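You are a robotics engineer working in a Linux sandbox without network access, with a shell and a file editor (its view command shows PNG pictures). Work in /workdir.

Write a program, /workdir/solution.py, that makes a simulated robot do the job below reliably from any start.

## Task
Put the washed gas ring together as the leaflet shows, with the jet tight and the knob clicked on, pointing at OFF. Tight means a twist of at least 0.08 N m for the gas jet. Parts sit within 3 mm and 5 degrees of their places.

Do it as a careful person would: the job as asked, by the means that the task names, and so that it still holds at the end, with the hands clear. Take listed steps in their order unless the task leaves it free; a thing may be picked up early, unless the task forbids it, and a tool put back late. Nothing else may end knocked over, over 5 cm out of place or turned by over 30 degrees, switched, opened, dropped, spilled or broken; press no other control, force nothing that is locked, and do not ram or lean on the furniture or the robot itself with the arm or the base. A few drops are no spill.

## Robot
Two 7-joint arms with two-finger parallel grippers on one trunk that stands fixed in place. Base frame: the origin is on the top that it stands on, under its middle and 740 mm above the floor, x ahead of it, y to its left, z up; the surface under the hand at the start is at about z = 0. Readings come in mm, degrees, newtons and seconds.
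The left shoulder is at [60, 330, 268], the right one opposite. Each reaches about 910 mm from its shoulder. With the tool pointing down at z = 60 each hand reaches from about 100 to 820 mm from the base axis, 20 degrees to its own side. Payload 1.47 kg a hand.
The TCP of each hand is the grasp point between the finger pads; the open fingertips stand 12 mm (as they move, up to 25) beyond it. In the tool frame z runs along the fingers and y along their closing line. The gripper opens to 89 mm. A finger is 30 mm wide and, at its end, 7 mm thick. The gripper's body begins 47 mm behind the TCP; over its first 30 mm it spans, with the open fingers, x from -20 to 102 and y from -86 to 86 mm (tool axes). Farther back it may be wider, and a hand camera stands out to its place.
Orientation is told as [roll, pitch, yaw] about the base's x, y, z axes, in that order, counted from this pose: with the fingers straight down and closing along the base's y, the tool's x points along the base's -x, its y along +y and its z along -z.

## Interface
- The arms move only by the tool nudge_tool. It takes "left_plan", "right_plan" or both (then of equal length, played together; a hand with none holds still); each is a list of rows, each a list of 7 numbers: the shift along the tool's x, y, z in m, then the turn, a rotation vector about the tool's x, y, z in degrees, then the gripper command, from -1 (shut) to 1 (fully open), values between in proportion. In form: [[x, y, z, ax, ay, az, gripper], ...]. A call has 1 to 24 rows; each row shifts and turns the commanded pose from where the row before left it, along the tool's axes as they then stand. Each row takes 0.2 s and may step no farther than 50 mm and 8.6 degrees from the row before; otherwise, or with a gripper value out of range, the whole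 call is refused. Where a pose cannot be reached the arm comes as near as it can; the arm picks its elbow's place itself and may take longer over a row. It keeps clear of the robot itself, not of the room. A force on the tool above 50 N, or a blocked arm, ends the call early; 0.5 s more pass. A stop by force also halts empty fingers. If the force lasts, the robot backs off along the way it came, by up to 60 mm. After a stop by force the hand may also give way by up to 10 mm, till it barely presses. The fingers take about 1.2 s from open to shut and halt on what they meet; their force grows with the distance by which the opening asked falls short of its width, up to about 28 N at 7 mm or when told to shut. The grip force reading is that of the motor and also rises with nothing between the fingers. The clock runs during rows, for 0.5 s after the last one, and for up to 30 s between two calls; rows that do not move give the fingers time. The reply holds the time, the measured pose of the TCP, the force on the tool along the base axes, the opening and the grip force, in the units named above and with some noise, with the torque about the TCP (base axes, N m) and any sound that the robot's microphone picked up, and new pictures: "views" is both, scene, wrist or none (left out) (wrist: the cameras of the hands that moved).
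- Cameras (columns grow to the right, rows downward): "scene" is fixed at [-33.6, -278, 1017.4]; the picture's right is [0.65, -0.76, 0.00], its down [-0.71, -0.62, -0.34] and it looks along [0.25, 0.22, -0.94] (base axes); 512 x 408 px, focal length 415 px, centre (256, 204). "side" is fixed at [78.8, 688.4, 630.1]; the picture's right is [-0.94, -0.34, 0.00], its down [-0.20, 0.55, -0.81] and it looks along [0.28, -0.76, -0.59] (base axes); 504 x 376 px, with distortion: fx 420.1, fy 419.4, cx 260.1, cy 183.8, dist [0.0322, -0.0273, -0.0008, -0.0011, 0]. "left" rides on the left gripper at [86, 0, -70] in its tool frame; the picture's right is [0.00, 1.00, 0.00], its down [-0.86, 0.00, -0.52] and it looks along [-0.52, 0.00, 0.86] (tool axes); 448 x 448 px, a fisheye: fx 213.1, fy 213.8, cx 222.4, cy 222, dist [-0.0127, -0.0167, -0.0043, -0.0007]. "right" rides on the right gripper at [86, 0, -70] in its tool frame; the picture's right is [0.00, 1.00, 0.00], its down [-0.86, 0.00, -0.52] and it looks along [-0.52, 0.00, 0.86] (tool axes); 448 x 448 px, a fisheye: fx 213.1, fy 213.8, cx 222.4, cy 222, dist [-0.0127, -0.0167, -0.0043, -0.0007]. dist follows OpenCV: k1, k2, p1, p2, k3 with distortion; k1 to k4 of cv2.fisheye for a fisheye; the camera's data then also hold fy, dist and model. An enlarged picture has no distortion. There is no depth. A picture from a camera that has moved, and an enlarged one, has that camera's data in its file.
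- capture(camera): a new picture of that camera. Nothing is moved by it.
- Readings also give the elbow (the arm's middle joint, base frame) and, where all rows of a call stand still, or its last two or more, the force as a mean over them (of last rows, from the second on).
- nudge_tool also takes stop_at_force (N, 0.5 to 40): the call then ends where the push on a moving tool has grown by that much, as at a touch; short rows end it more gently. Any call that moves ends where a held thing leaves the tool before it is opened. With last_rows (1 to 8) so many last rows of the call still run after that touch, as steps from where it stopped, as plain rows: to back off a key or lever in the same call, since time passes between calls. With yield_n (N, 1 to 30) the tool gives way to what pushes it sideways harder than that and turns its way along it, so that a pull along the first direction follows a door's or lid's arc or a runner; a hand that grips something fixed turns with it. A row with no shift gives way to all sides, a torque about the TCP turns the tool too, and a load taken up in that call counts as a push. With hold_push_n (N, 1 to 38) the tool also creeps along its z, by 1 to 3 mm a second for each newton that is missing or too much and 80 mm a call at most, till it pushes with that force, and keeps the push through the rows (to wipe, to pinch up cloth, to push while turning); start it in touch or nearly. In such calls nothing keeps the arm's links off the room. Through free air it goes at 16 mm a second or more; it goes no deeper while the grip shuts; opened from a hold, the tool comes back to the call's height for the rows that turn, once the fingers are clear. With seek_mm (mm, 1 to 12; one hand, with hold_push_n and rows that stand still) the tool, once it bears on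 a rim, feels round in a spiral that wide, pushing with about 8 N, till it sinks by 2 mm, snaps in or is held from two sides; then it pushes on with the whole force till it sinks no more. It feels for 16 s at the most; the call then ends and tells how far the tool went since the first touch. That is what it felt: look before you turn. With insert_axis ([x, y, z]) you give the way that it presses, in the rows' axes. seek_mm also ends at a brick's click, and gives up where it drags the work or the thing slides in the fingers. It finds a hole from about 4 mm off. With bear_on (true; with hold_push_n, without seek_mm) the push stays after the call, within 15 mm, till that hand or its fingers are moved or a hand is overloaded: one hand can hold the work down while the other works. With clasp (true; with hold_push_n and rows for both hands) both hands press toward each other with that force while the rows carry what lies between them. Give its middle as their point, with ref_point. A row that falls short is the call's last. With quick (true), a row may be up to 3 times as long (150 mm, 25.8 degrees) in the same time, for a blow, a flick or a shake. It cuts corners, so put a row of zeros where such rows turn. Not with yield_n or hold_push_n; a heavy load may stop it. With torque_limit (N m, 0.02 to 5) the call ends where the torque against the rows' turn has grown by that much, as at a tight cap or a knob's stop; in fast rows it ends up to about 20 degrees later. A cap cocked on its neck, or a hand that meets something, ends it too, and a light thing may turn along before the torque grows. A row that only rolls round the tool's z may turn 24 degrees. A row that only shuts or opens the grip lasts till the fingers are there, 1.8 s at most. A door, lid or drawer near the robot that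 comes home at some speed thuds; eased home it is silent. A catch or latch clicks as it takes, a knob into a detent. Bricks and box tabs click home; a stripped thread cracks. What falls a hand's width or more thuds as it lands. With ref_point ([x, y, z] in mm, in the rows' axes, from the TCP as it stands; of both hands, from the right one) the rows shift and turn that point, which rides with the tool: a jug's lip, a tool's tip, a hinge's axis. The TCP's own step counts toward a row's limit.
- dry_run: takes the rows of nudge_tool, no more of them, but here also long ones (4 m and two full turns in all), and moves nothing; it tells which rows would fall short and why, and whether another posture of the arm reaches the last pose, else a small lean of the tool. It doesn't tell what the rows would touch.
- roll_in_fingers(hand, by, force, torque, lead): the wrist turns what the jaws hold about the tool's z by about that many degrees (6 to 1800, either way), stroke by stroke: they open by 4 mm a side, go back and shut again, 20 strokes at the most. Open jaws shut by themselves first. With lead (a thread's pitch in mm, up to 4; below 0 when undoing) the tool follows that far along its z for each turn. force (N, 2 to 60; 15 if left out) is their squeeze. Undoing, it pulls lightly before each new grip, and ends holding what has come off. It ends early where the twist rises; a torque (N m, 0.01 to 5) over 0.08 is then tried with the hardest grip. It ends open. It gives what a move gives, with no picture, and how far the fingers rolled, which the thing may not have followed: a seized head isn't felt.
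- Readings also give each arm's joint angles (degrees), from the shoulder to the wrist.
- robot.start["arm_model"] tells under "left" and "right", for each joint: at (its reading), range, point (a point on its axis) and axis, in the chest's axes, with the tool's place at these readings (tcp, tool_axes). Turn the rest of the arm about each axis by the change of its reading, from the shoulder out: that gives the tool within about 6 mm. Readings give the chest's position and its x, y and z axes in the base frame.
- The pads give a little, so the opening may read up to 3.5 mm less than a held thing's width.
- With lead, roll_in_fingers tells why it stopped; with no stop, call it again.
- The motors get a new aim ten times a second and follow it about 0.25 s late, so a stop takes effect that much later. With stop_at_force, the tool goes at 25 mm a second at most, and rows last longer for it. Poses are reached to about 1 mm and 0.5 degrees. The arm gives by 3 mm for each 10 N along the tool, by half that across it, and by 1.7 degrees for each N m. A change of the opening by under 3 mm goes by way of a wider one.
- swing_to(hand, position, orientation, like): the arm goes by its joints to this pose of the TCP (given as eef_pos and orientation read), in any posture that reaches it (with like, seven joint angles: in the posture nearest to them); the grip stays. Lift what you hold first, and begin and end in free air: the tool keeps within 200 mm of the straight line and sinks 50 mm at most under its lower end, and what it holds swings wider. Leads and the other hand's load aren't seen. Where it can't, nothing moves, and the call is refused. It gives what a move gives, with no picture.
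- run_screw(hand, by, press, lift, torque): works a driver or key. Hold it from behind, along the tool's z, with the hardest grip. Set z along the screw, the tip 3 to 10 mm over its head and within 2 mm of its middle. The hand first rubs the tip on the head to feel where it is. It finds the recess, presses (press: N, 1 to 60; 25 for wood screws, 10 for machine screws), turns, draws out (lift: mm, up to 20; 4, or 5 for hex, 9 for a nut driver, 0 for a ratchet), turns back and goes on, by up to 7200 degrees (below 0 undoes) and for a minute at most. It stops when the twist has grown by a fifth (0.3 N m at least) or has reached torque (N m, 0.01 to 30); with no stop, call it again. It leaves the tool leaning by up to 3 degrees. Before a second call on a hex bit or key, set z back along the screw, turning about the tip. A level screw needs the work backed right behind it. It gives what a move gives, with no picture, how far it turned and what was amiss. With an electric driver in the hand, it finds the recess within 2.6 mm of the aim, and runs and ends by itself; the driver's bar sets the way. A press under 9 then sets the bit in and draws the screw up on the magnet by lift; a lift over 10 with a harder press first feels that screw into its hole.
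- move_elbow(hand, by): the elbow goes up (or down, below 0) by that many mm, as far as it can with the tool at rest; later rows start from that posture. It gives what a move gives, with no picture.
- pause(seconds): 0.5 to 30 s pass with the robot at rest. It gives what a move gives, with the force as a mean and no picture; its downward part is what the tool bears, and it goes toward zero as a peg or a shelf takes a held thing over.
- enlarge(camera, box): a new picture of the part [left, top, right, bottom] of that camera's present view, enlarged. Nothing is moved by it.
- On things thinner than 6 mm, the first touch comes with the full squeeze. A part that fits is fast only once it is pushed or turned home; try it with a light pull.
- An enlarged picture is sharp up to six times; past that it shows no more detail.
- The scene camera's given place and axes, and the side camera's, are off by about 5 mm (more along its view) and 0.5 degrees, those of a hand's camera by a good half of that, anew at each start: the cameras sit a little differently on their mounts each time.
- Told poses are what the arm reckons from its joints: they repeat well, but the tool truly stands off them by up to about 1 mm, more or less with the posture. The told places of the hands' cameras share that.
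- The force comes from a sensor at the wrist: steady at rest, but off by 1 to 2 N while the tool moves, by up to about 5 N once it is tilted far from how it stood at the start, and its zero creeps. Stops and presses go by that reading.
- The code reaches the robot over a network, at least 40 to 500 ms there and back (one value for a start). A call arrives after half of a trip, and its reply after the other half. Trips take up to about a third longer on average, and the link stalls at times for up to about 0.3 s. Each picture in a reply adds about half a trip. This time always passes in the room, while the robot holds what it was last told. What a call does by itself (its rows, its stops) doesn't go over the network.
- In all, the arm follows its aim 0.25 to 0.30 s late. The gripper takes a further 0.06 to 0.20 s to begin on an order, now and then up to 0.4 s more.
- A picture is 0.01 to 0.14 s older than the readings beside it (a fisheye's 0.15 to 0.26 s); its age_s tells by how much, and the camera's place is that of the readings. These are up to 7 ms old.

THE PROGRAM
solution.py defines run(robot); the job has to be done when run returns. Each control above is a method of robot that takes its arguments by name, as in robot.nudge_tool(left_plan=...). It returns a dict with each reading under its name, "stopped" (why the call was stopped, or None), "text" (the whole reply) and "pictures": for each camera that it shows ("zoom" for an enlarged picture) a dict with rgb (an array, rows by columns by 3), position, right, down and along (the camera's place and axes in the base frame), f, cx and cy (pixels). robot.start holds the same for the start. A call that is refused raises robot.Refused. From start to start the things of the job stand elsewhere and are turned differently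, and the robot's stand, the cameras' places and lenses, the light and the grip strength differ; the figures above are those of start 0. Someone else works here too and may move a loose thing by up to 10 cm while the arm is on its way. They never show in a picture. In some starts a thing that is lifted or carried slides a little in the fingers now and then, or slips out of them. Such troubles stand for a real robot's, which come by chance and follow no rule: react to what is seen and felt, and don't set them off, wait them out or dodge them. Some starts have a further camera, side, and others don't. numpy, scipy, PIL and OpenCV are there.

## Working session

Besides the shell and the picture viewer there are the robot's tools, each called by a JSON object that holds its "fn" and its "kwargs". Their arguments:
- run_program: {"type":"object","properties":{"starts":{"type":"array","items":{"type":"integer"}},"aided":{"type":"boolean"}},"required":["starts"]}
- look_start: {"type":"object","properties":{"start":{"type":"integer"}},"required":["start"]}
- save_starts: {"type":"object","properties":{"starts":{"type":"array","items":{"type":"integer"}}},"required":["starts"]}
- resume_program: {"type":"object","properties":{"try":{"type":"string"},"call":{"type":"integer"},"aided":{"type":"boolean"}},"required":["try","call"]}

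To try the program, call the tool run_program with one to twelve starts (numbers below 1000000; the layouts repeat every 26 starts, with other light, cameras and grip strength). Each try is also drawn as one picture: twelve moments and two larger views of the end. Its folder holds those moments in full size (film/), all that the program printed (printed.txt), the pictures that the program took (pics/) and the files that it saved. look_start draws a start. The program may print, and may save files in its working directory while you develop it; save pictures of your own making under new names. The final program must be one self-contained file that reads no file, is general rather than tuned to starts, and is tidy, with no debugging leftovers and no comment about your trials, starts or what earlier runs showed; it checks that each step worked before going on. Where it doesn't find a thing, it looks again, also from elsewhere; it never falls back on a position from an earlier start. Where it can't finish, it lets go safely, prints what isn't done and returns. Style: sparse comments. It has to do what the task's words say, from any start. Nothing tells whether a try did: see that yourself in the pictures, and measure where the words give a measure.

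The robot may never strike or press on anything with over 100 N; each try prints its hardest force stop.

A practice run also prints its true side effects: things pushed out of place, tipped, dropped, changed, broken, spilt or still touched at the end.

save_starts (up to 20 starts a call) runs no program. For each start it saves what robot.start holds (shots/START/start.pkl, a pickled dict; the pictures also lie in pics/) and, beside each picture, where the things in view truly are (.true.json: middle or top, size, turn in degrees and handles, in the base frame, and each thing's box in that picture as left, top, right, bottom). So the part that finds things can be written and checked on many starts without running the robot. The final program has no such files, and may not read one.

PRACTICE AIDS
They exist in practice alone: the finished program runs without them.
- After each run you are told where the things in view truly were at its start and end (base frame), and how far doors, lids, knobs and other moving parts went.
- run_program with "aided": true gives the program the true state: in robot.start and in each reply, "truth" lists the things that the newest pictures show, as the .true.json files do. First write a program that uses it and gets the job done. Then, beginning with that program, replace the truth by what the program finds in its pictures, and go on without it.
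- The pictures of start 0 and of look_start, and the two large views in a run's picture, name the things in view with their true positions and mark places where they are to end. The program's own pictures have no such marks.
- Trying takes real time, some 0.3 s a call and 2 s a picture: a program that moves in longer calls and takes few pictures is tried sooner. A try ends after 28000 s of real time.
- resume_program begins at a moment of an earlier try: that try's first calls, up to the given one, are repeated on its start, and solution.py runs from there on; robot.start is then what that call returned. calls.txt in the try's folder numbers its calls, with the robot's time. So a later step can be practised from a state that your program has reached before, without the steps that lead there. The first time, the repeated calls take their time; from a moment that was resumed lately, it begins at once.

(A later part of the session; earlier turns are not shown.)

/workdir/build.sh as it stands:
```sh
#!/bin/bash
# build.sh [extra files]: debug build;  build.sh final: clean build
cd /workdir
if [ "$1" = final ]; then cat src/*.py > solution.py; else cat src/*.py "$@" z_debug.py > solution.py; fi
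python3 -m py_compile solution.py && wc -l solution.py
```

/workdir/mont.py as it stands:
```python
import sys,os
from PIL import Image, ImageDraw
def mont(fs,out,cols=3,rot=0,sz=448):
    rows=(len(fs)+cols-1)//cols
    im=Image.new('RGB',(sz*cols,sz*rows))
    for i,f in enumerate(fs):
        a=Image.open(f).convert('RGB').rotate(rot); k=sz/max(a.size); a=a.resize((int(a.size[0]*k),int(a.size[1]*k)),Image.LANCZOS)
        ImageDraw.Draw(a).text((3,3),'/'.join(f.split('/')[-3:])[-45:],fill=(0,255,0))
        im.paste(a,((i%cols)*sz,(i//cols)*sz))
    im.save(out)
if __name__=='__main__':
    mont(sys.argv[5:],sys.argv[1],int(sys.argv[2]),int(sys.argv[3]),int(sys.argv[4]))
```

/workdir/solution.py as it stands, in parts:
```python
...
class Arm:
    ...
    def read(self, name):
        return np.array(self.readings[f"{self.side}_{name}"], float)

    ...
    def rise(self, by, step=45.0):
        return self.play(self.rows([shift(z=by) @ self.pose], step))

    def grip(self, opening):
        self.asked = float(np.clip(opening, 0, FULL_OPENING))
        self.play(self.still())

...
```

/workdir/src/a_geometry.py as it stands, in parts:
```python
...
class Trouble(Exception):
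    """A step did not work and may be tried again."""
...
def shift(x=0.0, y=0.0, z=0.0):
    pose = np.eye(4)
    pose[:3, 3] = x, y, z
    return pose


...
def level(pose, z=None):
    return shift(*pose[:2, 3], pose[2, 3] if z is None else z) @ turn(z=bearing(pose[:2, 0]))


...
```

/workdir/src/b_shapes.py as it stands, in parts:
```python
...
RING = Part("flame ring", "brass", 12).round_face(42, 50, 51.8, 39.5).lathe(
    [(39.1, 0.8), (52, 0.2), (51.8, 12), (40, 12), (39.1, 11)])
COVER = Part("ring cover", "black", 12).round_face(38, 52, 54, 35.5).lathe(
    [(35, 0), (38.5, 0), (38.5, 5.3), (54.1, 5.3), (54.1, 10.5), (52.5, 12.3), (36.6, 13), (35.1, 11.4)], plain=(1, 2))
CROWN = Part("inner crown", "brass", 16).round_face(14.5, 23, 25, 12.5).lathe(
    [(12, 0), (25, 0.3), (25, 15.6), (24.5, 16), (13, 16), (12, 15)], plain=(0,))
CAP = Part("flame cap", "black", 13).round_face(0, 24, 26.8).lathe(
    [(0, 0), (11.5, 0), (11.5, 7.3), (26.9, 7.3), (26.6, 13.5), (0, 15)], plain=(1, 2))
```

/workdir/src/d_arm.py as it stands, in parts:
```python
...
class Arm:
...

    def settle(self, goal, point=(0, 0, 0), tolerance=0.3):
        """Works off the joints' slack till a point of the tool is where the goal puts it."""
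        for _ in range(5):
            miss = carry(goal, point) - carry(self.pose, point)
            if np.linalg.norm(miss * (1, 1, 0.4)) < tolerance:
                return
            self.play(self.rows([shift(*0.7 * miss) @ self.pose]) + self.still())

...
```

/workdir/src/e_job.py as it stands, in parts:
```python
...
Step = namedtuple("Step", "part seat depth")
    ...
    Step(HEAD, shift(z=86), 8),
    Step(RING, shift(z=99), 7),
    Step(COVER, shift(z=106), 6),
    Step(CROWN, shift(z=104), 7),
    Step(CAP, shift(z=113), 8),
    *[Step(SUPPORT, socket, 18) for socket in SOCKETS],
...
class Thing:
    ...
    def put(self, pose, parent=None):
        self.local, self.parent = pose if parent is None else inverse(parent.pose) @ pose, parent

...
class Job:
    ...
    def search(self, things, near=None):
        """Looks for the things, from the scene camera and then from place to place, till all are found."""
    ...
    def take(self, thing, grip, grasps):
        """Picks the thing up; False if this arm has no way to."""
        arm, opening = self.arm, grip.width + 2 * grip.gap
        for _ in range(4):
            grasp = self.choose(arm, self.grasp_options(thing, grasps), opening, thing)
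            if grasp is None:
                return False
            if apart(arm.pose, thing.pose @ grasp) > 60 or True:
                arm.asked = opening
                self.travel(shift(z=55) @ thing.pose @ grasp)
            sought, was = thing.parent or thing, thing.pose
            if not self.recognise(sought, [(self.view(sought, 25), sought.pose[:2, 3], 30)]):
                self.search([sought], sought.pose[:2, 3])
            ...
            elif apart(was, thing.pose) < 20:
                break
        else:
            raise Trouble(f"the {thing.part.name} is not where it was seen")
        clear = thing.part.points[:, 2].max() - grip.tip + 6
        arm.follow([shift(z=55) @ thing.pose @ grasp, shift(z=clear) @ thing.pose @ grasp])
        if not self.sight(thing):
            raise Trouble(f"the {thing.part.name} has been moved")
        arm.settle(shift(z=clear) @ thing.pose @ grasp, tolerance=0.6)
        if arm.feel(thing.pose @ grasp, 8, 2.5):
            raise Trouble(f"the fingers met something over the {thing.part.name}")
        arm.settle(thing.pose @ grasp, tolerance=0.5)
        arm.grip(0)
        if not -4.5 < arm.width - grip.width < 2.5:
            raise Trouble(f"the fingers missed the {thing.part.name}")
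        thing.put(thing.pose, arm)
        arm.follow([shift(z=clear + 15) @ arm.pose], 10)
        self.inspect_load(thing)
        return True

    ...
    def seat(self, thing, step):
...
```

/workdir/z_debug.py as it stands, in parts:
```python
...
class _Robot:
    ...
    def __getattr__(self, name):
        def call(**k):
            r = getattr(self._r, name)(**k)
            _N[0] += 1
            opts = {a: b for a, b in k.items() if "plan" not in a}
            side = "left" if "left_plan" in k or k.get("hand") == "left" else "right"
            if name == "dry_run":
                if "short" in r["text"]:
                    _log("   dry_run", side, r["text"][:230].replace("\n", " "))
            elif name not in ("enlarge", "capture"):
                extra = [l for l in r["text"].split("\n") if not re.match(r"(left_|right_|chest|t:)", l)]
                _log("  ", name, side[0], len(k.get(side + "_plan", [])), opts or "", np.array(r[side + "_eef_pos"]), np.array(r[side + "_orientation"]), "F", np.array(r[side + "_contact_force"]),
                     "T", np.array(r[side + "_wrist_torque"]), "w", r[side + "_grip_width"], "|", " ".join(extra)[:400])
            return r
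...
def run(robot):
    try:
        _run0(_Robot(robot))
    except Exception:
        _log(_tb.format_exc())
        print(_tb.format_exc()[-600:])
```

```bash
cd /workdir && cut -c1-330 runs/011_start16/log.txt | grep -v "recognise" | head -230 | tail -190
```

```text
[ 11   12.8]    spot draining holder [(0.5, [371.0, -474.0, -0.0, -3.0]), (0.35, [371.0, -474.0, -0.0, 177.0])]
[ 11   12.8]    spot spill dish [(0.69, [451.0, 49.0, -0.0, 0.0])]
[ 11   12.8]    spot spill dish [(0.78, [451.0, 49.0, -0.0, 0.0])]
[ 11   12.8]    spot gas jet [(0.92, [101.0, -86.0, 0.0, 0.0]), (0.38, [104.0, -90.0, -0.0, 0.0])]
[ 11   12.8]    spot gas jet [(0.79, [101.0, -86.0, 0.0, -0.0]), (0.57, [101.0, -86.0, -0.0, -0.0]), (0.36, [105.0, -90.0, -0.0, 0.0])]
[ 11   12.8]    spot gas jet [(0.31, [546.0, -230.0, 0.0, -0.0])]
[ 11   12.8]    spot gas jet [(0.39, [546.0, -229.0, 0.0, -0.0])]
[ 11   12.8]    spot mixing tube [(0.76, [164.0, -150.0, -0.0, 0.0]), (0.34, [361.0, -103.0, -0.0, 0.0]), (0.28, [366.0, -243.0, 0.0, 0.0])]
[ 11   12.8]    spot mixing tube [(0.29, [331.0, 259.0, 0.0, -0.0])]
[ 11   12.8]    spot mixing tube [(0.33, [500.0, -241.0, 0.0, 0.0])]
[ 11   12.8]    spot mixing tube [(0.31, [497.0, -242.0, -0.0, 0.0]), (0.34, [363.0, -101.0, -0.0, 0.0])]
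[ 11   12.8]    spot mixing tube [(0.36, [363.0, -101.0, -0.0, 0.0])]
[ 11   12.8]    spot burner head [(0.67, [454.0, -348.0, -0.0, 0.0])]
[ 11   12.8]    spot burner head [(0.68, [454.0, -348.0, -0.0, 0.0])]
[ 11   12.8]    spot flame ring [(0.78, [290.0, 18.0, -0.0, 0.0])]
[ 11   12.8]    spot flame ring [(0.78, [290.0, 18.0, -0.0, 0.0])]
[ 11   12.8]    spot flame ring [(0.78, [290.0, 18.0, -0.0, 0.0])]
[ 11   12.8]    spot ring cover [(0.65, [314.0, -357.0, -0.0, 0.0])]
[ 11   12.8]    spot ring cover [(0.62, [314.0, -357.0, -0.0, 0.0]), (0.35, [454.0, -346.0, 0.0, -0.0])]
[ 11   12.8]    spot ring cover [(0.35, [454.0, -347.0, 0.0, -0.0])]
[ 11   12.8]    spot inner crown [(0.82, [70.0, -167.0, -0.0, 0.0])]
[ 11   12.8]    spot flame cap [(0.78, [160.0, -239.0, 0.0, -0.0]), (0.32, [306.0, -353.0, 0.0, -0.0])]
[ 11   12.8]    spot flame cap [(0.79, [160.0, -239.0, 0.0, -0.0])]
[ 11   12.8]    spot flame cap [(0.34, [568.0, -290.0, 0.0, -0.0]), (0.31, [466.0, -357.0, 0.0, 0.0])]
[ 11   12.8]    spot flame cap [(0.33, [576.0, -292.0, -0.0, 0.0]), (0.34, [584.0, -127.0, 0.0, -0.0]), (0.29, [666.0, -99.0, 0.0, -0.0])]
[ 11   12.8]    spot flame cap [(0.37, [654.0, -4.0, 0.0, -0.0])]
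[ 11   12.8]    spot gas knob [(0.76, [182.0, 51.0, 0.0, -72.0]), (0.29, [173.0, 50.0, 0.0, -68.0])]
[ 11   12.8]    spot gas knob [(0.77, [182.0, 51.0, 0.0, -72.0]), (0.31, [173.0, 49.0, 0.0, -66.0])]
[ 11   12.8] < search = None
[ 11   12.8] > calibrate
[ 12   12.8]    nudge_tool r 24  [ 423.9 -187.5  185.5] [-0.2  0.1 70.7] F [ 0.4 -0.2  0. ] T [0.04 0.05 0.01] w 88.9 | right joints allow a turn about the tool's z of: [90.0, -300.0]
[ 13   40.9]    nudge_tool r 5  [ 397.8 -118.7  171. ] [-0.1  0.1 82.1] F [ 0.3 -0.3  0. ] T [0.05 0.03 0.01] w 88.9 | right joints allow a turn about the tool's z of: [90.0, -300.0]
[ 15   42.6]    nudge_tool r 13  [ 397.8 -208.6  170.4] [ -0.1  -0.1 134.5] F [ 0.2  0.  -0.1] T [0.01 0.03 0.  ] w 88.9 | right joints allow a turn about the tool's z of: [160.0, -240.0]
[ 17   46.2]    nudge_tool r 15  [ 398.4 -119.8  169.5] [   0.1   -0.2 -148.1] F [ 0.2 -0.1  0. ] T [ 0.02  0.03 -0.01] w 88.9 | right joints allow a turn about the tool's z of: [220.0, -170.0]
[ 19   50.3]    nudge_tool r 13  [ 397.8 -209.1  169.9] [  0.2   0.2 -95.2] F [ 0.   0.  -0.1] T [0. 0. 0.] w 88.9 | right joints allow a turn about the tool's z of: [290.0, -110.0]
[ 21   53.9]    nudge_tool r 15  [ 398.  -118.8  170.6] [  0.   -0.1 -18.1] F [ 0.  -0.2 -0.1] T [0.04 0.   0.  ] w 88.9 | right joints allow a turn about the tool's z of: [350.0, -40.0]
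[ 22   58.0] < calibrate = None
[ 22   58.0] > fit_part spill dish
[ 22   58.0] > take spill dish[451.48  48.79   0.     0.     0.     0.02] . .
[ 22   58.0] > choose right . 20 spill dish[451.48  48.79   0.     0.     0.     0.02]
[ 23   58.0] < choose spill dish[451.48  48.79   0.     0.     0.     0.02] = [  0.    69.9   30.72   0.   178.25 -25.05]
[ 24   58.0]    nudge_tool r 12  [450.6 118.7  85.2] [-15.9   0.1   0.1] F [-0.1  0.1  0.3] T [ 0.   -0.02  0.  ] w 20.5 | right joints allow a turn about the tool's z of: [320.0, -70.0]
[ 25   70.0]    spot spill dish [(0.46, [444.0, 40.0, -0.0, 0.0])]
[ 26   70.0]    nudge_tool r 3  [442.8 110.1  49. ] [-15.9   0.1   0.1] F [0.  0.4 0.3] T [-0.03 -0.01 -0.01] w 20.5 | right joints allow a turn about the tool's z of: [330.0, -70.0]
[ 27   71.7]  FIT sight spill dish score 0.52 n 348 change(tool) [-0.47 -0.77  0.3  -0.11  0.12 -0.07] in body [ 32.22 213.81  -0.07   0.11   0.14  -0.03]
[ 28   71.7]    nudge_tool r 2  [443.9 109.4  49.2] [-15.8   0.1   0.1] F [-0.2  0.2  0.3] T [-0.01 -0.03 -0.01] w 20.5 | right joints allow a turn about the tool's z of: [330.0, -70.0]
[ 29   73.2]    nudge_tool r 8 {'stop_at_force': 8} [444.1 109.3  30.7] [-16.3  -0.2   0.1] F [0.  0.2 0.3] T [-0.01 -0.01 -0.01] w 20.5 | right joints allow a turn about the tool's z of: [330.0, -70.0]
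[ 30   75.5]    nudge_tool r 1  [444.2 109.2  30.7] [-16.3  -0.1   0.1] F [0.3 0.  0.7] T [0.01 0.03 0.01] w 5.8 | right joints allow a turn about the tool's z of: [330.0, -70.0]
[ 31   77.1]    nudge_tool r 5  [444.6 108.6  63.9] [-16.2  -0.2   0.1] F [ 0.   0.3 -1.2] T [ 0.06  0.   -0.02] w 5.8 | right joints allow a turn about the tool's z of: [330.0, -70.0]
[ 32   78.8]  FIT inspect_load spill dish score 0.57 n 325 change(tool) [-1.52  1.03 -0.11 -0.2   0.4  -0.12] in body [ 34.2  214.28  32.9    0.3    0.31  -0.03]
[ 32   78.8] < take spill dish[445.98  39.61  32.9    0.3    0.31   0.04] = True
[ 32   78.8] > seat spill dish[445.98  39.61  32.9    0.3    0.31   0.04] spill dish
[ 32   78.8] > choose right . 12 spill dish[445.98  39.61  32.9    0.3    0.31   0.04]
[ 33   78.8] < choose spill dish[445.98  39.61  32.9    0.3    0.31   0.04] = [  0.   0.  58.   0.   0. -15.]
[ 34   78.8]    nudge_tool r 11  [ 427.9 -107.3  116.6] [-16.5  -0.3 -14.6] F [-0.3  0.1 -1. ] T [ 0.09 -0.07  0.  ] w 5.8 | right joints allow a turn about the tool's z of: [300.0, -60.0]
[ 35   82.5]  FIT inspect_load spill dish score 0.62 n 332 change(tool) [-0.31 -0.89  1.14  0.1  -0.29  0.08] in body [ -0.3   -1.06  85.13  -0.12  -0.07 -14.73]
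[ 36   82.5]    nudge_tool r 4  [ 429.2 -106.3  102.1] [-16.4  -0.3 -15. ] F [-0.2  0.3 -0.8] T [ 0.08 -0.05  0.01] w 5.8 | right joints allow a turn about the tool's z of: [300.0, -60.0]
[ 37   84.4]  FIT sight gas ring body score 0.74 n 401 change(tool) [-0.01 -0.2   0.06  0.03 -0.02 -0.05] in body [-0.04 -0.2   0.   -0.03  0.01  0.06]
[ 38   84.4]  FIT inspect_load spill dish score 0.65 n 332 change(tool) [-0.02 -0.03  0.09 -0.03 -0.05  0.01] in body [  0.59   0.25  70.43   0.    -0.14 -15.18]
[ 39   84.4]    nudge_tool r 2  [ 427.9 -105.5   98.9] [-16.4  -0.3 -15. ] F [-0.2  0.  -0.9] T [ 0.1  -0.05 -0.01] w 5.8 | right joints allow a turn about the tool's z of: [300.0, -60.0]
[ 40   86.4]    nudge_tool r 2  [ 428.5 -106.7   99.8] [-16.4  -0.3 -15.1] F [ 0.   0.3 -1.2] T [ 0.06 -0.03  0.  ] w 5.8 | right joints allow a turn about the tool's z of: [300.0, -60.0]
[ 41   87.5]    nudge_tool r 19 {'stop_at_force': 6} [ 428.9 -106.3   88.9] [-16.4  -0.1 -14.6] F [-0.7 -0.1  0.7] T [ 0.03  0.01 -0.01] w 5.8 | right joints allow a turn about the tool's z of: [300.0, -60.0] stopped in row 15 (right hand): the force on the tool changed by as much as was asked; the commanded pose now lies on the
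[ 41   91.3] > release spill dish[ 412.66 -174.75   57.22    0.03    0.06  -14.66] . gas ring body[ 412.   -174.92    0.      0.      0.      0.12]
[ 42   91.3]    nudge_tool r 1  [ 428.9 -106.3   88.9] [-16.4  -0.1 -14.6] F [-0.1  0.2  0.4] T [-0.01 -0.02  0.  ] w 13.0 | right joints allow a turn about the tool's z of: [300.0, -60.0]
[ 43   92.4]    nudge_tool r 4  [ 428.5 -106.6  128.9] [-16.4  -0.2 -14.6] F [-0.3  0.1  0.1] T [-0.01 -0.05 -0.01] w 13.0 | right joints allow a turn about the tool's z of: [300.0, -60.0]
[ 43   94.0] < release spill dish[ 412.66 -174.75   57.22    0.03    0.06  -14.66] gas ring body[ 412.   -174.92    0.      0.      0.      0.12] = None
[ 44   94.0]  FIT seat spill dish score 0.77 n 323 change(tool) [-0.29  0.18  0.36 -0.02 -0.08  0.02] in body [  0.96   0.16  56.83   0.03  -0.03 -14.78]
[ 44   94.0] < seat spill dish[ 412.96 -174.75   56.83    0.03   -0.03  -14.66] = None
[ 44   94.0] < fit_part = None
[ 44   94.0] > fit_part gas jet
[ 44   94.0] > take gas jet[101.13 -86.3    0.     0.     0.     0.  ] . .
[ 44   94.0] > choose right . 33.6 gas jet[101.13 -86.3    0.     0.     0.     0.  ]
[ 45   94.0] < choose gas jet[101.13 -86.3    0.     0.     0.     0.  ] = [   0.      0.     28.     23.49 -178.46   -0.  ]
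[ 46   94.0]    nudge_tool r 15  [101.  -86.5  83.7] [-0.3  0.  15.1] F [-0.1 -0.1  0. ] T [ 0.01 -0.03 -0.01] w 33.8 | right joints allow a turn about the tool's z of: [160.0, -110.0]
[ 47   98.5]    spot gas jet [(0.85, [94.0, -96.0, -0.0, 0.0])]
[ 48   98.5]    nudge_tool r 3  [ 93.6 -95.6  49.7] [ 0.2  0.2 15. ] F [ 0.2 -0.3  0.2] T [0.05 0.02 0.01] w 33.8 | right joints allow a turn about the tool's z of: [10.0, -110.0]
[ 49  100.2]  FIT sight gas jet score 0.83 n 107 change(tool) [ 0.15  0.02 -0.01 -0.    0.    0.  ] in body [-318.19   79.28    0.01    0.      0.     -0.12]
[ 50  100.2]    nudge_tool r 2  [ 93.7 -95.4  49.8] [ 0.3  0.2 15. ] F [ 0.1 -0.4 -0.1] T [ 0.06  0.02 -0.01] w 33.8 | right joints allow a turn about the tool's z of: [10.0, -110.0]
[ 51  101.7]    nudge_tool r 2  [ 94.4 -96.2  50.8] [ 0.3  0.2 15. ] F [ 0.  -0.2  0. ] T [0.05 0.   0.  ] w 33.8 | right joints allow a turn about the tool's z of: [10.0, -110.0]
[ 52  102.9]    nudge_tool r 2  [ 92.9 -97.   49.6] [ 0.2  0.2 15. ] F [ 0.2 -0.3 -0.1] T [0.06 0.02 0.  ] w 33.8 | right joints allow a turn about the tool's z of: [10.0, -110.0]
[ 53  104.0]    nudge_tool r 2  [ 94.  -96.1  49.7] [ 0.3  0.2 15. ] F [ 0.  -0.3  0. ] T [ 0.05  0.   -0.01] w 33.8 | right joints allow a turn about the tool's z of: [10.0, -110.0]
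[ 54  105.1]    nudge_tool r 9 {'stop_at_force': 8} [ 94.  -96.   28.6] [ 0.2  0.2 15. ] F [ 0.3 -0.1 -0.1] T [ 0.03  0.04 -0.01] w 33.8 | right joints allow a turn about the tool's z of: [0.0, -110.0]
[ 55  107.7]    nudge_tool r 2  [ 94.1 -96.1  28.5] [ 0.2  0.2 15. ] F [ 0.1 -0.2  0. ] T [ 0.03  0.03 -0.01] w 33.8 | right joints allow a turn about the tool's z of: [0.0, -110.0]
[ 56  108.8]    nudge_tool r 2  [ 93.3 -96.8  27.6] [-0.2  0.  15. ] F [ 0.1 -0.2  0.2] T [0.05 0.   0.  ] w 33.8 | right joints allow a turn about the tool's z of: [0.0, -110.0]
[ 57  109.9]    nudge_tool r 2  [ 93.3 -96.7  27.6] [-0.2  0.  15. ] F [ 0.1 -0.2  0.1] T [0.04 0.   0.  ] w 33.8 | right joints allow a turn about the tool's z of: [0.0, -110.0]
[ 58  111.0]    nudge_tool r 2  [ 94.2 -96.1  28.3] [-0.1  0.  15. ] F [ 0.1 -0.4  0. ] T [0.05 0.01 0.  ] w 33.8 | right joints allow a turn about the tool's z of: [10.0, -110.0]
[ 59  112.2]    nudge_tool r 2  [ 94.1 -96.2  28.3] [-0.2  0.  15. ] F [ 0.  -0.4 -0.2] T [0.05 0.   0.  ] w 33.8 | right joints allow a turn about the tool's z of: [0.0, -110.0]
[ 60  113.3]    nudge_tool r 1  [ 93.3 -96.6  28.3] [-0.2  0.  15. ] F [ 0.1 -0.5 -0.2] T [ 0.07  0.   -0.01] w 18.0 | right joints allow a turn about the tool's z of: [0.0, -110.0]
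[ 61  114.9]    nudge_tool r 5  [ 93.2 -96.3  65.1] [-0.2  0.  15. ] F [ 0.2 -0.2 -0.4] T [ 0.03  0.02 -0.01] w 18.0 | right joints allow a turn about the tool's z of: [40.0, -110.0]
[ 62  116.6]  FIT inspect_load gas jet score 0.72 n 101 change(tool) [-0.56 -0.13  0.29 -0.14 -0.62  0.  ] in body [-317.71   79.59   36.51    0.29   -0.56   -0.12]
[ 62  116.6] < take gas jet[ 94.11 -96.02  36.51   0.29  -0.56   0.  ] = True
[ 62  116.6] > seat gas jet[ 94.11 -96.02  36.51   0.29  -0.56   0.  ] gas jet
[ 62  116.6] > choose right . 23.6 gas jet[ 94.11 -96.02  36.51   0.29  -0.56   0.  ]
[ 63  116.6] < choose gas jet[ 94.11 -96.02  36.51   0.29  -0.56   0.  ] = [  0.   0.  64.   0.   0. -45.]
[ 64  116.6]    nudge_tool r 15  [ 411.  -175.9  123.5] [ -0.4   0.6 -30. ] F [ 0.  -0.4 -0.2] T [ 0.05  0.   -0.01] w 17.6 | right joints allow a turn about the tool's z of: [310.0, -40.0]
[ 65  121.1]  FIT inspect_load gas jet score 0.72 n 101 change(tool) [-0.01 -0.14  0.02  0.29 -0.03  0.  ] in body [ -0.52  -1.49  94.89  -0.37   0.   -45.12]
[ 66  121.1]    nudge_tool r 4  [ 411.6 -174.5  109. ] [  0.3   0.8 -30. ] F [ 0.1 -0.2 -0.3] T [ 0.03  0.01 -0.02] w 17.6 | right joints allow a turn about the tool's z of: [300.0, -40.0]
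[ 67  122.9]  FIT sight gas ring body score 0.72 n 482 change(tool) [-0.29  0.1  -0.02 -0.03 -0.01  0.04] in body [ 0.3  -0.06  0.01  0.02 -0.03 -0.05]
[ 68  122.9]  FIT inspect_load gas jet score 0.73 n 101 change(tool) [-0.1   0.05  0.06 -0.15 -0.12 -0.  ] in body [ -0.02   0.32  80.33   0.5   -0.03 -45.09]
[ 69  122.9]    nudge_tool r 2  [ 411.4 -174.4  107.1] [ -0.2   1.  -30. ] F [ 0.  -0.3 -0.2] T [ 0.05 -0.01 -0.01] w 17.6 | right joints allow a turn about the tool's z of: [300.0, -40.0]
[ 70  124.8]    nudge_tool r 2  [ 412.  -175.3  106.9] [ -0.2   1.1 -30. ] F [ 0.2 -0.2 -0.1] T [ 0.04  0.02 -0.02] w 17.6 | right joints allow a turn about the tool's z of: [300.0, -40.0]
[ 71  126.0]    nudge_tool r 2  [ 411.4 -174.4  105.7] [ -0.2   1.1 -30. ] F [-0.1 -0.3 -0.1] T [ 0.04 -0.03 -0.01] w 17.6 | right joints allow a turn about the tool's z of: [300.0, -40.0]
[ 72  127.1]    nudge_tool r 2  [ 413.1 -174.5  106.5] [ -0.2   1.1 -30. ] F [ 0.  -0.1 -0.2] T [ 0.02  0.   -0.02] w 17.6 | right joints allow a turn about the tool's z of: [300.0, -40.0]
[ 73  128.2]    nudge_tool r 2  [ 411.4 -174.4  106.6] [ -0.2   1.  -30. ] F [ 0.1 -0.2 -0.2] T [ 0.02  0.01 -0.01] w 17.6 | right joints allow a turn about the tool's z of: [300.0, -40.0]
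[ 74  129.4]    nudge_tool r 2  [ 412.  -174.9  107.3] [ -0.2   1.  -30. ] F [ 0.  -0.1 -0.2] T [0.02 0.   0.  ] w 17.6 | right joints allow a turn about the tool's z of: [300.0, -40.0]
[ 75  130.5]    nudge_tool r 23 {'stop_at_force': 6} [ 411.8 -174.6   96.6] [ -0.4   0.6 -30. ] F [-0.1 -0.3  0.6] T [ 0.02 -0.01 -0.01] w 17.6 | right joints allow a turn about the tool's z of: [300.0, -40.0] stopped in row 14 (right hand): the force on the tool changed by as much as was asked; the commanded pose now lies on th
[ 75  134.1] > screw gas jet[ 412.39 -175.11   67.93   -0.24   -0.14  -45.  ]
[ 76  134.1]    roll_in_fingers r 0 {'hand': 'right', 'by': 1800, 'force': 15, 'torque': 0.15, 'lead': 1.0} [ 412.6 -174.8   92.6] [ 1.   0.  49.7] F [-0.2  0.   0.2] T [ 0.   -0.02 -0.02] w 27.7 | fingers rolled: 1180.0 strokes: 7
[ 77  197.3]    roll_in_fingers r 0 {'hand': 'right', 'by': 1800, 'force': 15, 'torque': 0.15, 'lead': 1.0} [ 412.5 -175.    91.7] [  -1.1   -0.7 -154.2] F [ 0.2 -0.1  0.3] T [ 0.01  0.03 -0.02] w 26.3 | fingers rolled: 233.0 strokes: 4 stopped: the twist at the wrist rose to the torque asked for
[ 77  231.7] < screw gas jet[ 411.01 -175.17   63.06   -2.51    0.51 -169.18] = None
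[ 77  231.7] > release gas jet[ 411.01 -175.17   63.06   -2.51    0.51 -169.18] . gas ring body[ 412.29 -174.98    0.      0.      0.      0.08]
[ 78  231.7]    nudge_tool r 1  [ 412.5 -175.    91.6] [  -1.1   -0.7 -154.2] F [ 0.1 -0.1 -0.1] T [ 0.01  0.02 -0.01] w 24.5 | right joints allow a turn about the tool's z of: [180.0, -170.0]
[ 79  233.2]    nudge_tool r 4  [ 412.7 -175.2  131.9] [  -1.1   -0.7 -154.2] F [ 0.  -0.1  0. ] T [ 0.   -0.02 -0.02] w 24.5 | right joints allow a turn about the tool's z of: [180.0, -170.0]
[ 79  234.7] < release gas jet[ 411.01 -175.17   62.96   -2.51    0.51 -169.18] gas ring body[ 412.29 -174.98    0.      0.      0.      0.08] = None
[ 80  234.7]  FIT seat gas jet score 0.84 n 107 change(tool) [ 0.9   0.31 -1.04 -0.8   1.32 -0.01] in body [  -0.32   -0.09   63.98   -0.26    0.09 -169.28]
[ 80  234.7] < seat gas jet[ 411.97 -175.07   63.98   -0.26    0.09 -169.2 ] = None
[ 80  234.7] < fit_part = None
[ 80  234.7] > fit_part mixing tube
[ 80  234.7] > take mixing tube[ 163.69 -150.      0.      0.      0.      0.  ] . .
[ 80  234.7] > choose right . 44 mixing tube[ 163.69 -150.      0.      0.      0.      0.  ]
[ 81  234.7] < choose mixing tube[ 163.69 -150.      0.      0.      0.      0.  ] = [  0.     0.    34.77 155.88  90.     0.  ]
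[ 82  234.7]    nudge_tool r 13  [ 163.4 -150.4   89.1] [   0.1    0.1 -120.1] F [0. 0. 0.] T [-0.01  0.   -0.03] w 43.6 | right joints allow a turn about the tool's z of: [50.0, -220.0]
[ 83  238.7]    spot mixing tube [(0.7, [156.0, -160.0, -0.0, 0.0])]
[ 84  238.7]    nudge_tool r 3  [ 156.3 -159.9   60.9] [   0.     0.  -119.7] F [ 0.1 -0.2  0.1] T [ 0.02  0.   -0.02] w 43.6 | right joints allow a turn about the tool's z of: [150.0, -220.0]
[ 85  241.8]  FIT sight mixing tube score 0.77 n 177 change(tool) [-0.34 -0.52 -0.02 -0.    0.01  0.  ] in body [-256.44   15.31    0.02    0.01   -0.01   -0.08]
[ 86  241.8]    nudge_tool r 11 {'stop_at_force': 8} [ 156.2 -159.7   34.5] [   0.     0.  -120.2] F [-0.1 -0.1  0.3] T [ 0.01 -0.02 -0.02] w 43.6 | right joints allow a turn about the tool's z of: [150.0, -220.0]
[ 87  245.1]    nudge_tool r 2  [ 156.1 -159.6   34.6] [   0.     0.  -120.1] F [0.1 0.  0. ] T [-0.01  0.   -0.02] w 43.6 | right joints allow a turn about the tool's z of: [140.0, -220.0]
[ 88  246.3]    nudge_tool r 2  [ 156.1 -159.6   34.6] [   0.     0.  -120.1] F [0.1 0.  0.1] T [-0.01  0.   -0.02] w 43.6 | right joints allow a turn about the tool's z of: [140.0, -220.0]
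[ 89  247.4]    nudge_tool r 2  [ 155.5 -159.9   34.7] [   0.     0.  -120.1] F [0.1 0.  0.1] T [-0.02  0.01 -0.02] w 43.6 | right joints allow a turn about the tool's z of: [140.0, -220.0]
[ 90  248.7]    nudge_tool r 1  [ 155.5 -160.    34.7] [   0.     0.  -120.1] F [ 0.2 -0.3  0.2] T [ 0.01  0.01 -0.01] w 27.7 | right joints allow a turn about the tool's z of: [140.0, -220.0]
[ 91  250.2]    nudge_tool r 6  [ 156.3 -160.1   76.2] [   0.     0.  -120.1] F [ 0.1  0.  -0.3] T [-0.03  0.02 -0.02] w 27.7 | right joints allow a turn about the tool's z of: [160.0, -230.0]
[ 92  252.1]  FIT inspect_load mixing tube score 0.70 n 162 change(tool) [-0.91 -0.28  0.46  0.04 -0.63  0.  ] in body [-256.34   14.56   41.04   -0.53    0.36   -0.08]
[ 92  252.1] < take mixing tube[ 155.93 -160.77   41.04   -0.53    0.36    0.  ] = True
[ 92  252.1] > seat mixing tube[ 155.93 -160.77   41.04   -0.53    0.36    0.  ] mixing tube
[ 92  252.1] > choose right . 34 mixing tube[ 155.93 -160.77   41.04   -0.53    0.36    0.  ]
[ 93  252.1] < choose mixing tube[ 155.93 -160.77   41.04   -0.53    0.36    0.  ] = [  0.   0.  64.   0.   0. -75.]
[ 94  252.1]    nudge_tool r 16  [ 412.7 -176.   139.2] [ -0.1   0.7 165. ] F [ 0.1 -0.2  0.1] T [ 0.02  0.01 -0.02] w 27.7 | right joints allow a turn about the tool's z of: [120.0, -270.0]
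[ 95  256.8]  FIT inspect_load mixing tube score 0.68 n 162 change(tool) [ 0.5   0.01 -0.31 -0.01  0.33  0.  ] in body [  0.58  -1.04 104.35   0.3   -0.34 -74.98]
[ 96  256.8]    nudge_tool r 4  [ 411.9 -174.9  124.5] [  0.3   0.4 165.1] F [ 0.  -0.1  0. ] T [ 0.01 -0.01 -0.02] w 27.7 | right joints allow a turn about the tool's z of: [120.0, -270.0]
[ 97  258.8]  FIT sight gas ring body score 0.67 n 463 change(tool) [-0.59 -0.06 -0.01  0.02 -0.   -0.02] in body [-0.55  0.21  0.01  0.03 -0.    0.02]
[ 98  258.8]  FIT inspect_load mixing tube score 0.66 n 163 change(tool) [-0.45 -0.01  0.29 -0.01 -0.29  0.  ] in body [ -0.34  -0.2   89.36  -0.35   0.08 -74.9 ]
[ 99  258.8]    nudge_tool r 2  [ 412.1 -174.8  122.4] [ -0.5   0.3 165. ] F [ 0.2 -0.2 -0.1] T [ 0.02  0.03 -0.02] w 27.7 | right joints allow a turn about the tool's z of: [120.0, -270.0]
[100  260.7]    nudge_tool r 2  [ 412.1 -174.9  122.4] [ -0.4   0.3 165. ] F [ 0.1 -0.1 -0.1] T [-0.01  0.01 -0.03] w 27.7 | right joints allow a turn about the tool's z of: [120.0, -270.0]
[101  261.8]    nudge_tool r 24 {'stop_at_force': 6} [ 412.3 -174.5   98.6] [ -0.2   0.6 165. ] F [-2.   1.4  2.6] T [ 0.02  0.08 -0.03] w 27.7 | right joints allow a turn about the tool's z of: [120.0, -260.0]
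[102  267.4]    nudge_tool r 8 {'stop_at_force': 6} [ 412.2 -174.7   98.7] [ -0.1   0.7 165. ] F [-0.7 -0.4  0.9] T [-0.03  0.03 -0.01] w 27.7 | right joints allow a turn about the tool's z of: [120.0, -260.0] stopped in row 4 (right hand): the force on the tool changed by as much as was asked; the commanded pose now lies on the
[102  268.8] > release mixing tube[ 411.94 -174.59   63.56    0.17   -0.06  -74.9 ] . gas ring body[ 411.74 -174.77    0.      0.      0.      0.1 ]
[103  268.8]    nudge_tool r 1  [ 412.2 -174.6   98.6] [ -0.1   0.7 165. ] F [0.3 0.  0.2] T [-0.01  0.04 -0.01] w 34.9 | right joints allow a turn about the tool's z of: [120.0, -260.0]
[104  269.9]    nudge_tool r 4  [ 412.4 -174.8  139.1] [ -0.1   0.7 165. ] F [ 0.1 -0.2  0.1] T [ 0.02  0.02 -0.01] w 34.9 | right joints allow a turn about the tool's z of: [120.0, -270.0]
[104  271.5] < release mixing tube[ 411.94 -174.49   63.46    0.17   -0.06  -74.9 ] gas ring body[ 411.74 -174.77    0.      0.      0.      0.1 ] = None
[105  271.5]  FIT seat mixing tube score 0.74 n 181 change(tool) [ 0.69 -0.1  -0.29  0.16 -0.02  0.  ] in body [  0.89   0.2   63.75   0.32   0.03 -75.  ]
[105  271.5] < seat mixing tube[ 412.63 -174.57   63.75    0.32    0.03  -74.9 ] = None
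[105  271.5] < fit_part = None
[105  271.5] > fit_part burner head
[105  271.5] > take burner head[ 453.88 -348.43    0.      0.      0.      0.  ] . .
[105  271.5] > choose right . 47.0 burner head[ 453.88 -348.43    0.      0.      0.      0.  ]
[106  271.5] < choose burner head[ 453.88 -348.43    0.      0.      0.      0.  ] = [   0.      0.     38.89  142.8  -109.58    0.  ]
[107  271.5]    nudge_tool r 14  [ 453.5 -348.5   93.9] [  0.1   0.2 104.6] F [ 0.4 -0.1  0.2] T [ 0.    0.07 -0.03] w 46.8 | right joints allow a turn about the tool's z of: [90.0, -300.0]
[108  275.7]    spot burner head [(0.68, [447.0, -359.0, -0.0, 0.0])]
[109  275.7]    nudge_tool r 3  [ 446.4 -359.3   54.3] [  0.1   0.2 105.1] F [ 0.1 -0.2  0.3] T [ 0.03  0.01 -0.02] w 46.8 | right joints allow a turn about the tool's z of: [90.0, -290.0]
[110  277.9]  FIT sight burner head score 0.60 n 485 change(tool) [ 0.08  0.44  0.02 -0.01  0.   -0.  ] in body [  34.13 -184.39   -0.02   -0.01    0.01   -0.09]
[111  277.9]    nudge_tool r 7 {'stop_at_force': 8} [ 446.8 -358.7   38.8] [  0.2  -0.3 105.2] F [0.1 0.  0.1] T [-0.02  0.    0.  ] w 46.8 | right joints allow a turn about the tool's z of: [90.0, -290.0]
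[112  280.6]    nudge_tool r 2  [ 445.8 -359.2   38.7] [  0.2  -0.3 105.2] F [0.  0.  0.2] T [-0.02  0.   -0.02] w 46.8 | right joints allow a turn about the tool's z of: [90.0, -290.0]
[113  281.7]    nudge_tool r 1  [ 445.9 -359.2   38.7] [  0.2  -0.3 105.2] F [ 0.2 -0.1  0.4] T [-0.01  0.   -0.03] w 39.2 | right joints allow a turn about the tool's z of: [90.0, -290.0]
[114  283.6]    nudge_tool r 4  [ 446.2 -359.5   68.7] [  0.2  -0.2 105.1] F [0.2 0.1 0.1] T [-0.03  0.02 -0.02] w 0.0 | right joints allow a turn about the tool's z of: [100.0, -290.0]
[114  285.1] ! TROUBLE in take the burner head is not in the fingers
[114  285.1] ! TROUBLE in fit_part the burner head is not in the fingers
[114  285.1] Traceback (most recent call last):
  File "solution.py", line 1080, in run
    _run0(_Robot(robot))
    ~~~~~^^^^^^^^^^^^^^^
  File "solution.py", line 958, in run
    Job(robot).work()
    ~~~~~~~~~~~~~~~^^
  File "solution.py", line 953, in work
    self.fit_part(step)
    ~~~~~~~~~~~~~^^^^^^
  File "solution.py", line 1043, in new
    r = old(self, *a, **k)
  File "solution.py", line 943, in fit_part
    if not self.take(thing, grip, options):
           ~~~~~~~~~^^^^^^^^^^^^^^^^^^^^^^
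  File "solution.py", line 1043, in new
    r = old(self, *a, **k)
  File "solution.py", line 892, in take
    self.inspect_load(thing)
    ~~~~~~~~~~~~~~~~~^^^^^^^
  File "solution.py", line 850, in inspect_load
    raise Trouble(f"the {thing.part.name} is not in the fingers")
<run_path>.Trouble: the burner head is not in the fingers
```

```bash
cd /workdir && sed -i 's/if not re.match(r"(left_|right_|chest|t:)", l)\]/if not re.match(r"(left_|right_|chest|t:|left joints|right joints)", l)]/; s/        _log(_tb.format_exc())/        _log(_tb.format_exc()[-300:] if "Trouble" in _tb.format_exc()[-200:] else _tb.format_exc())/; s/print(_tb.format_exc()\[-600:\])/print(_tb.format_exc()[-200:])/' z_debug.py && ls runs/011_start16/film | head -20; grep -n "113\|114" runs/011_start16/calls.txt; python3 mont.py m.png 3 0 600 runs/011_start16/f110*.jpg runs/011_start16/f038*.jpg runs/011_start16/f044*.jpg runs/011_start16/f068*.jpg runs/011_start16/f098*.jpg runs/011_start16/f105*.jpg
```

```text
00_0s.png
01_13s.png
02_41s.png
03_54s.png
04_72s.png
05_83s.png
06_104s.png
07_117s.png
08_130s.png
09_232s.png
10_259s.png
11_285s.png
59:59 113.3 s nudge_tool
60:60 114.9 s nudge_tool
113:113 283.6 s nudge_tool
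114:114 285.1 s nudge_tool
```

View /workdir/m.png

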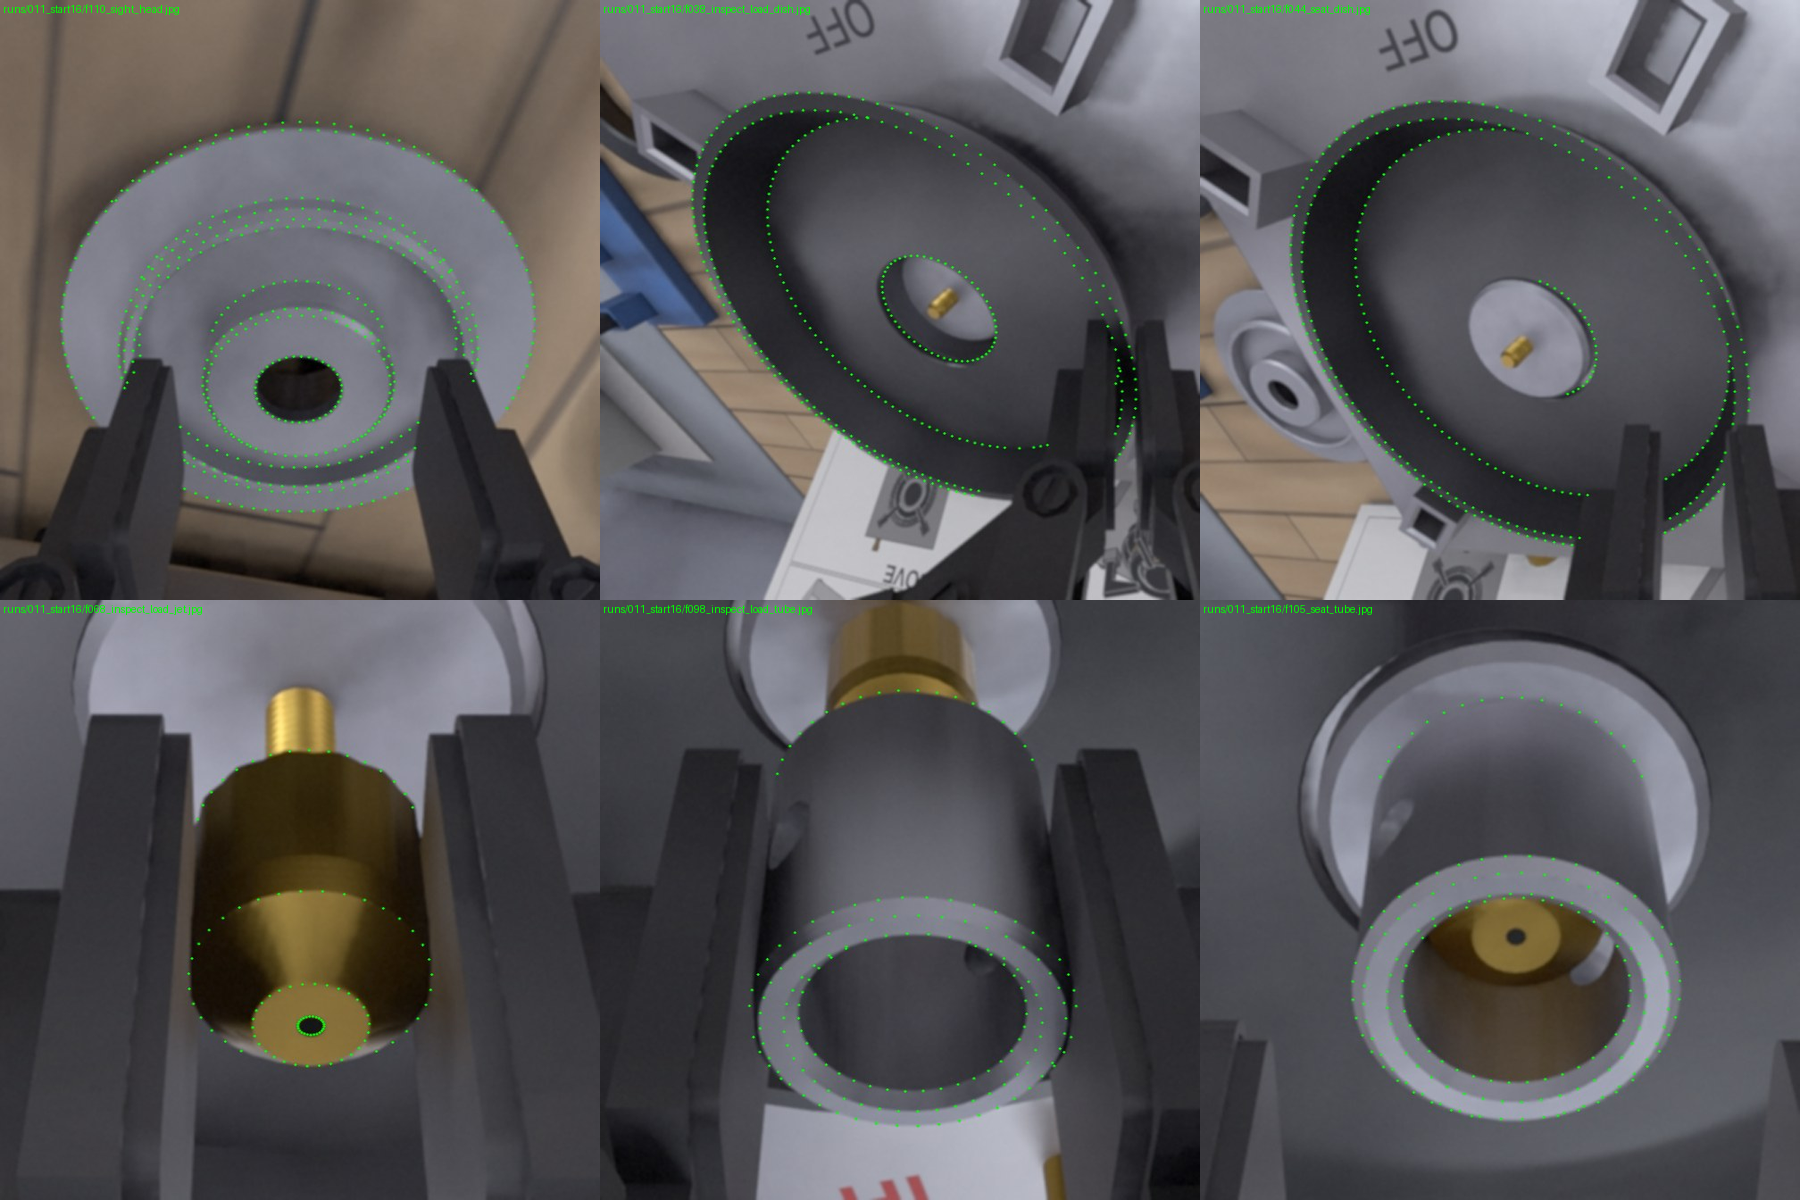

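```bash
cd /workdir && cat > x.py <<'E'


def run(robot):
    readings = dict(robot.start)
    a = Arm.__new__(Arm); a.robot, a.side, a.readings, a.asked = robot, "right", readings, 47
    def show(n): print(n, a.read("eef_pos"), a.read("contact_force"), a.width, a.read("grasp_force"), a.readings["stopped"])
    a.grip(0); show("grip")
    robot.enlarge(camera="right", box=[130, 150, 310, 330])
    for k in range(5):
        a.rise(2); show("up")
    robot.enlarge(camera="right", box=[130, 150, 310, 330])
    a.rise(20, 10); show("up")
    robot.enlarge(camera="right", box=[130, 150, 310, 330])
E
cat src/[a-d]*.py x.py > solution.py
```

```text
(no output)
```

{"fn": "resume_program", "kwargs": {"try": "runs/011_start16", "call": 112}}

```text
start 16: the program ran to its end; ended at 290 s after 10 calls; force stops 0; side effects: burner head is still touched; picture: runs/012_start16/film.png
truly, at the start (base frame, mm): spill dish middle [444.0, 38.0, 10.0], turned -93.0 degrees; mixing tube middle [156.0, -160.0, 15.0], turned 25.0 degrees; burner head middle [446.0, -359.0, 12.0], turned -86.0 degrees; flame ring middle [283.0, 7.0, 6.0], turned 8.0 degrees; ring cover middle [306.0, -368.0, 7.0], turned -86.0 degrees; inner crown middle [62.0, -177.0, 8.0], turned 58.0 degrees; flame cap middle [152.0, -250.0, 8.0], turned 170.0 degrees; pot support middle [295.0, -479.0, 47.0], turned -93.0 degrees; pot support middle [341.0, -481.0, 47.0], turned -93.0 degrees; pot support middle [387.0, -483.0, 47.0], turned -93.0 degrees; pot support middle [433.0, -485.0, 47.0], turned -93.0 degrees; gas jet middle [94.0, -96.0, 10.0], turned -126.0 degrees; gas knob middle [175.0, 41.0, 13.0], turned -164.0 degrees; gas ring body middle [402.0, -175.0, 38.0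], turned -90.0 degrees; leaflet middle [634.0, -175.0, 133.0], turned -90.0 degrees; blue draining holder middle [364.0, -486.0, 16.0], turned -93.0 degrees
truly, at the end (base frame, mm): spill dish middle [412.0, -174.0, 68.0], turned -107.0 degrees; mixing tube middle [413.0, -175.0, 79.0], turned -50.0 degrees; burner head middle [446.0, -359.0, 36.0], turned -87.0 degrees; flame ring middle [283.0, 7.0, 6.0], turned 8.0 degrees; ring cover middle [306.0, -368.0, 7.0], turned -86.0 degrees; inner crown middle [62.0, -177.0, 8.0], turned 58.0 degrees; flame cap middle [152.0, -250.0, 8.0], turned 170.0 degrees; pot support middle [295.0, -479.0, 47.0], turned -93.0 degrees; pot support middle [341.0, -481.0, 47.0], turned -93.0 degrees; pot support middle [387.0, -483.0, 47.0], turned -93.0 degrees; pot support middle [433.0, -485.0, 47.0], turned -93.0 degrees; gas jet middle [412.0, -175.0, 74.0], turned -170.0 degrees; gas knob middle [175.0, 41.0, 13.0], turned -164.0 degrees; blue draining holder middle [364.0, -486.0, 16.0], turned -93.0 degrees; gas ring body middle [402.0, -175.0, 38.0], turned -90.0 degrees; leaflet middle [634.0, -175.0, 133.0], turned -90.0 degrees
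grip [ 445.9 -359.4   38.7] [ 0.2 -0.1  0.4] 39.2 27.6 None
up [ 445.6 -359.3   39.1] [ 0.3  0.2 -0.9] 39.2 27.9 None
up [ 445.8 -359.6   41.2] [ 0.1  0.  -1.2] 39.2 27.7 None
up [ 446.1 -359.7   44.1] [ 0.1  0.2 -0.1] 39.2 7.5 None
up [ 445.9 -359.7   45.4] [ 0.1 -0.1 -1.6] 39.2 27.3 None
up [ 445.7 -359.7   48.1] [ 0.1  0.  -1.3] 39.2 27.9 None
up [ 446.2 -359.5   68.4] [ 0.1  0.2 -1.3] 39.2 27.8 None
```

```bash
cd /workdir && python3 - <<'E'
p='src/e_job.py'; s=open(p).read()
s=s.replace('''    Step(RING, shift(z=99), 7),
    Step(COVER, shift(z=106), 6),
    Step(CROWN, shift(z=104), 7),
    Step(CAP, shift(z=113), 8),''','''    Step(RING, shift(z=99), 12),
    Step(COVER, shift(z=106), 12),
    Step(CROWN, shift(z=104), 12),
    Step(CAP, shift(z=113), 14),''')
s=s.replace('''        arm.settle(shift(z=clear) @ thing.pose @ grasp, tolerance=0.6)
''','''        arm.settle(shift(z=clear) @ thing.pose @ grasp, tolerance=0.9)
''').replace('''        arm.settle(thing.pose @ grasp, tolerance=0.5)
''','')
s=s.replace('''        if not self.take(thing, grip, options):
            raise Trouble(f"cannot reach the {step.part.name}")
        self.seat(thing, step)
''','''        for attempt in range(4):
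            try:
                if not self.take(thing, grip, options):
                    raise RuntimeError(f"cannot reach the {step.part.name}")
                self.seat(thing, step)
                return
            except Trouble:
                if thing.parent is self.arm:
                    if self.arm.width > grip.width - 4.5:
                        raise
                    thing.put(level(thing.pose, 0))
                self.arm.grip(grip.width + 2 * grip.gap)
                self.arm.rise(40)
''')
open(p,'w').write(s)
p='src/d_arm.py'; s=open(p).read()
s=s.replace("tolerance=0.3):","tolerance=0.45):").replace("for _ in range(5):\n            miss","for _ in range(4):\n            miss")
open(p,'w').write(s)
E
./build.sh
cat > lg.py <<'E'
import sys,re
# lg.py run [from to] [-v]: compact log
a=[x for x in sys.argv[1:] if x!='-v']; v='-v' in sys.argv
import glob
f=glob.glob(f'/workdir/runs/{a[0]}*/log.txt')[0]
lo,hi=(int(a[1]),int(a[2])) if len(a)>2 else (0,10**6)
n=0
for l in open(f):
    m=re.match(r'\[\s*(\d+)',l)
    if m: n=int(m.group(1))
    if not lo<=n<=hi: continue
    if re.search(r'[<>] (recognise|choose|release)|< (fit_part|seat|take)|> (seat)',l): continue
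    if not v and ('spot ' in l or ('nudge_tool' in l and l.rstrip().endswith('|') and 'force' not in l and 'hold' not in l)): continue
    l=re.sub(r' +',' ',l.rstrip()).replace('[ ','[').replace('the force on the tool changed by as much as was asked; the commanded pose now lies on the','FORCE').replace('nudge_tool','nt').replace('change(tool)','d')
    print(l[:260])
E
```

```text
1092 solution.py
```

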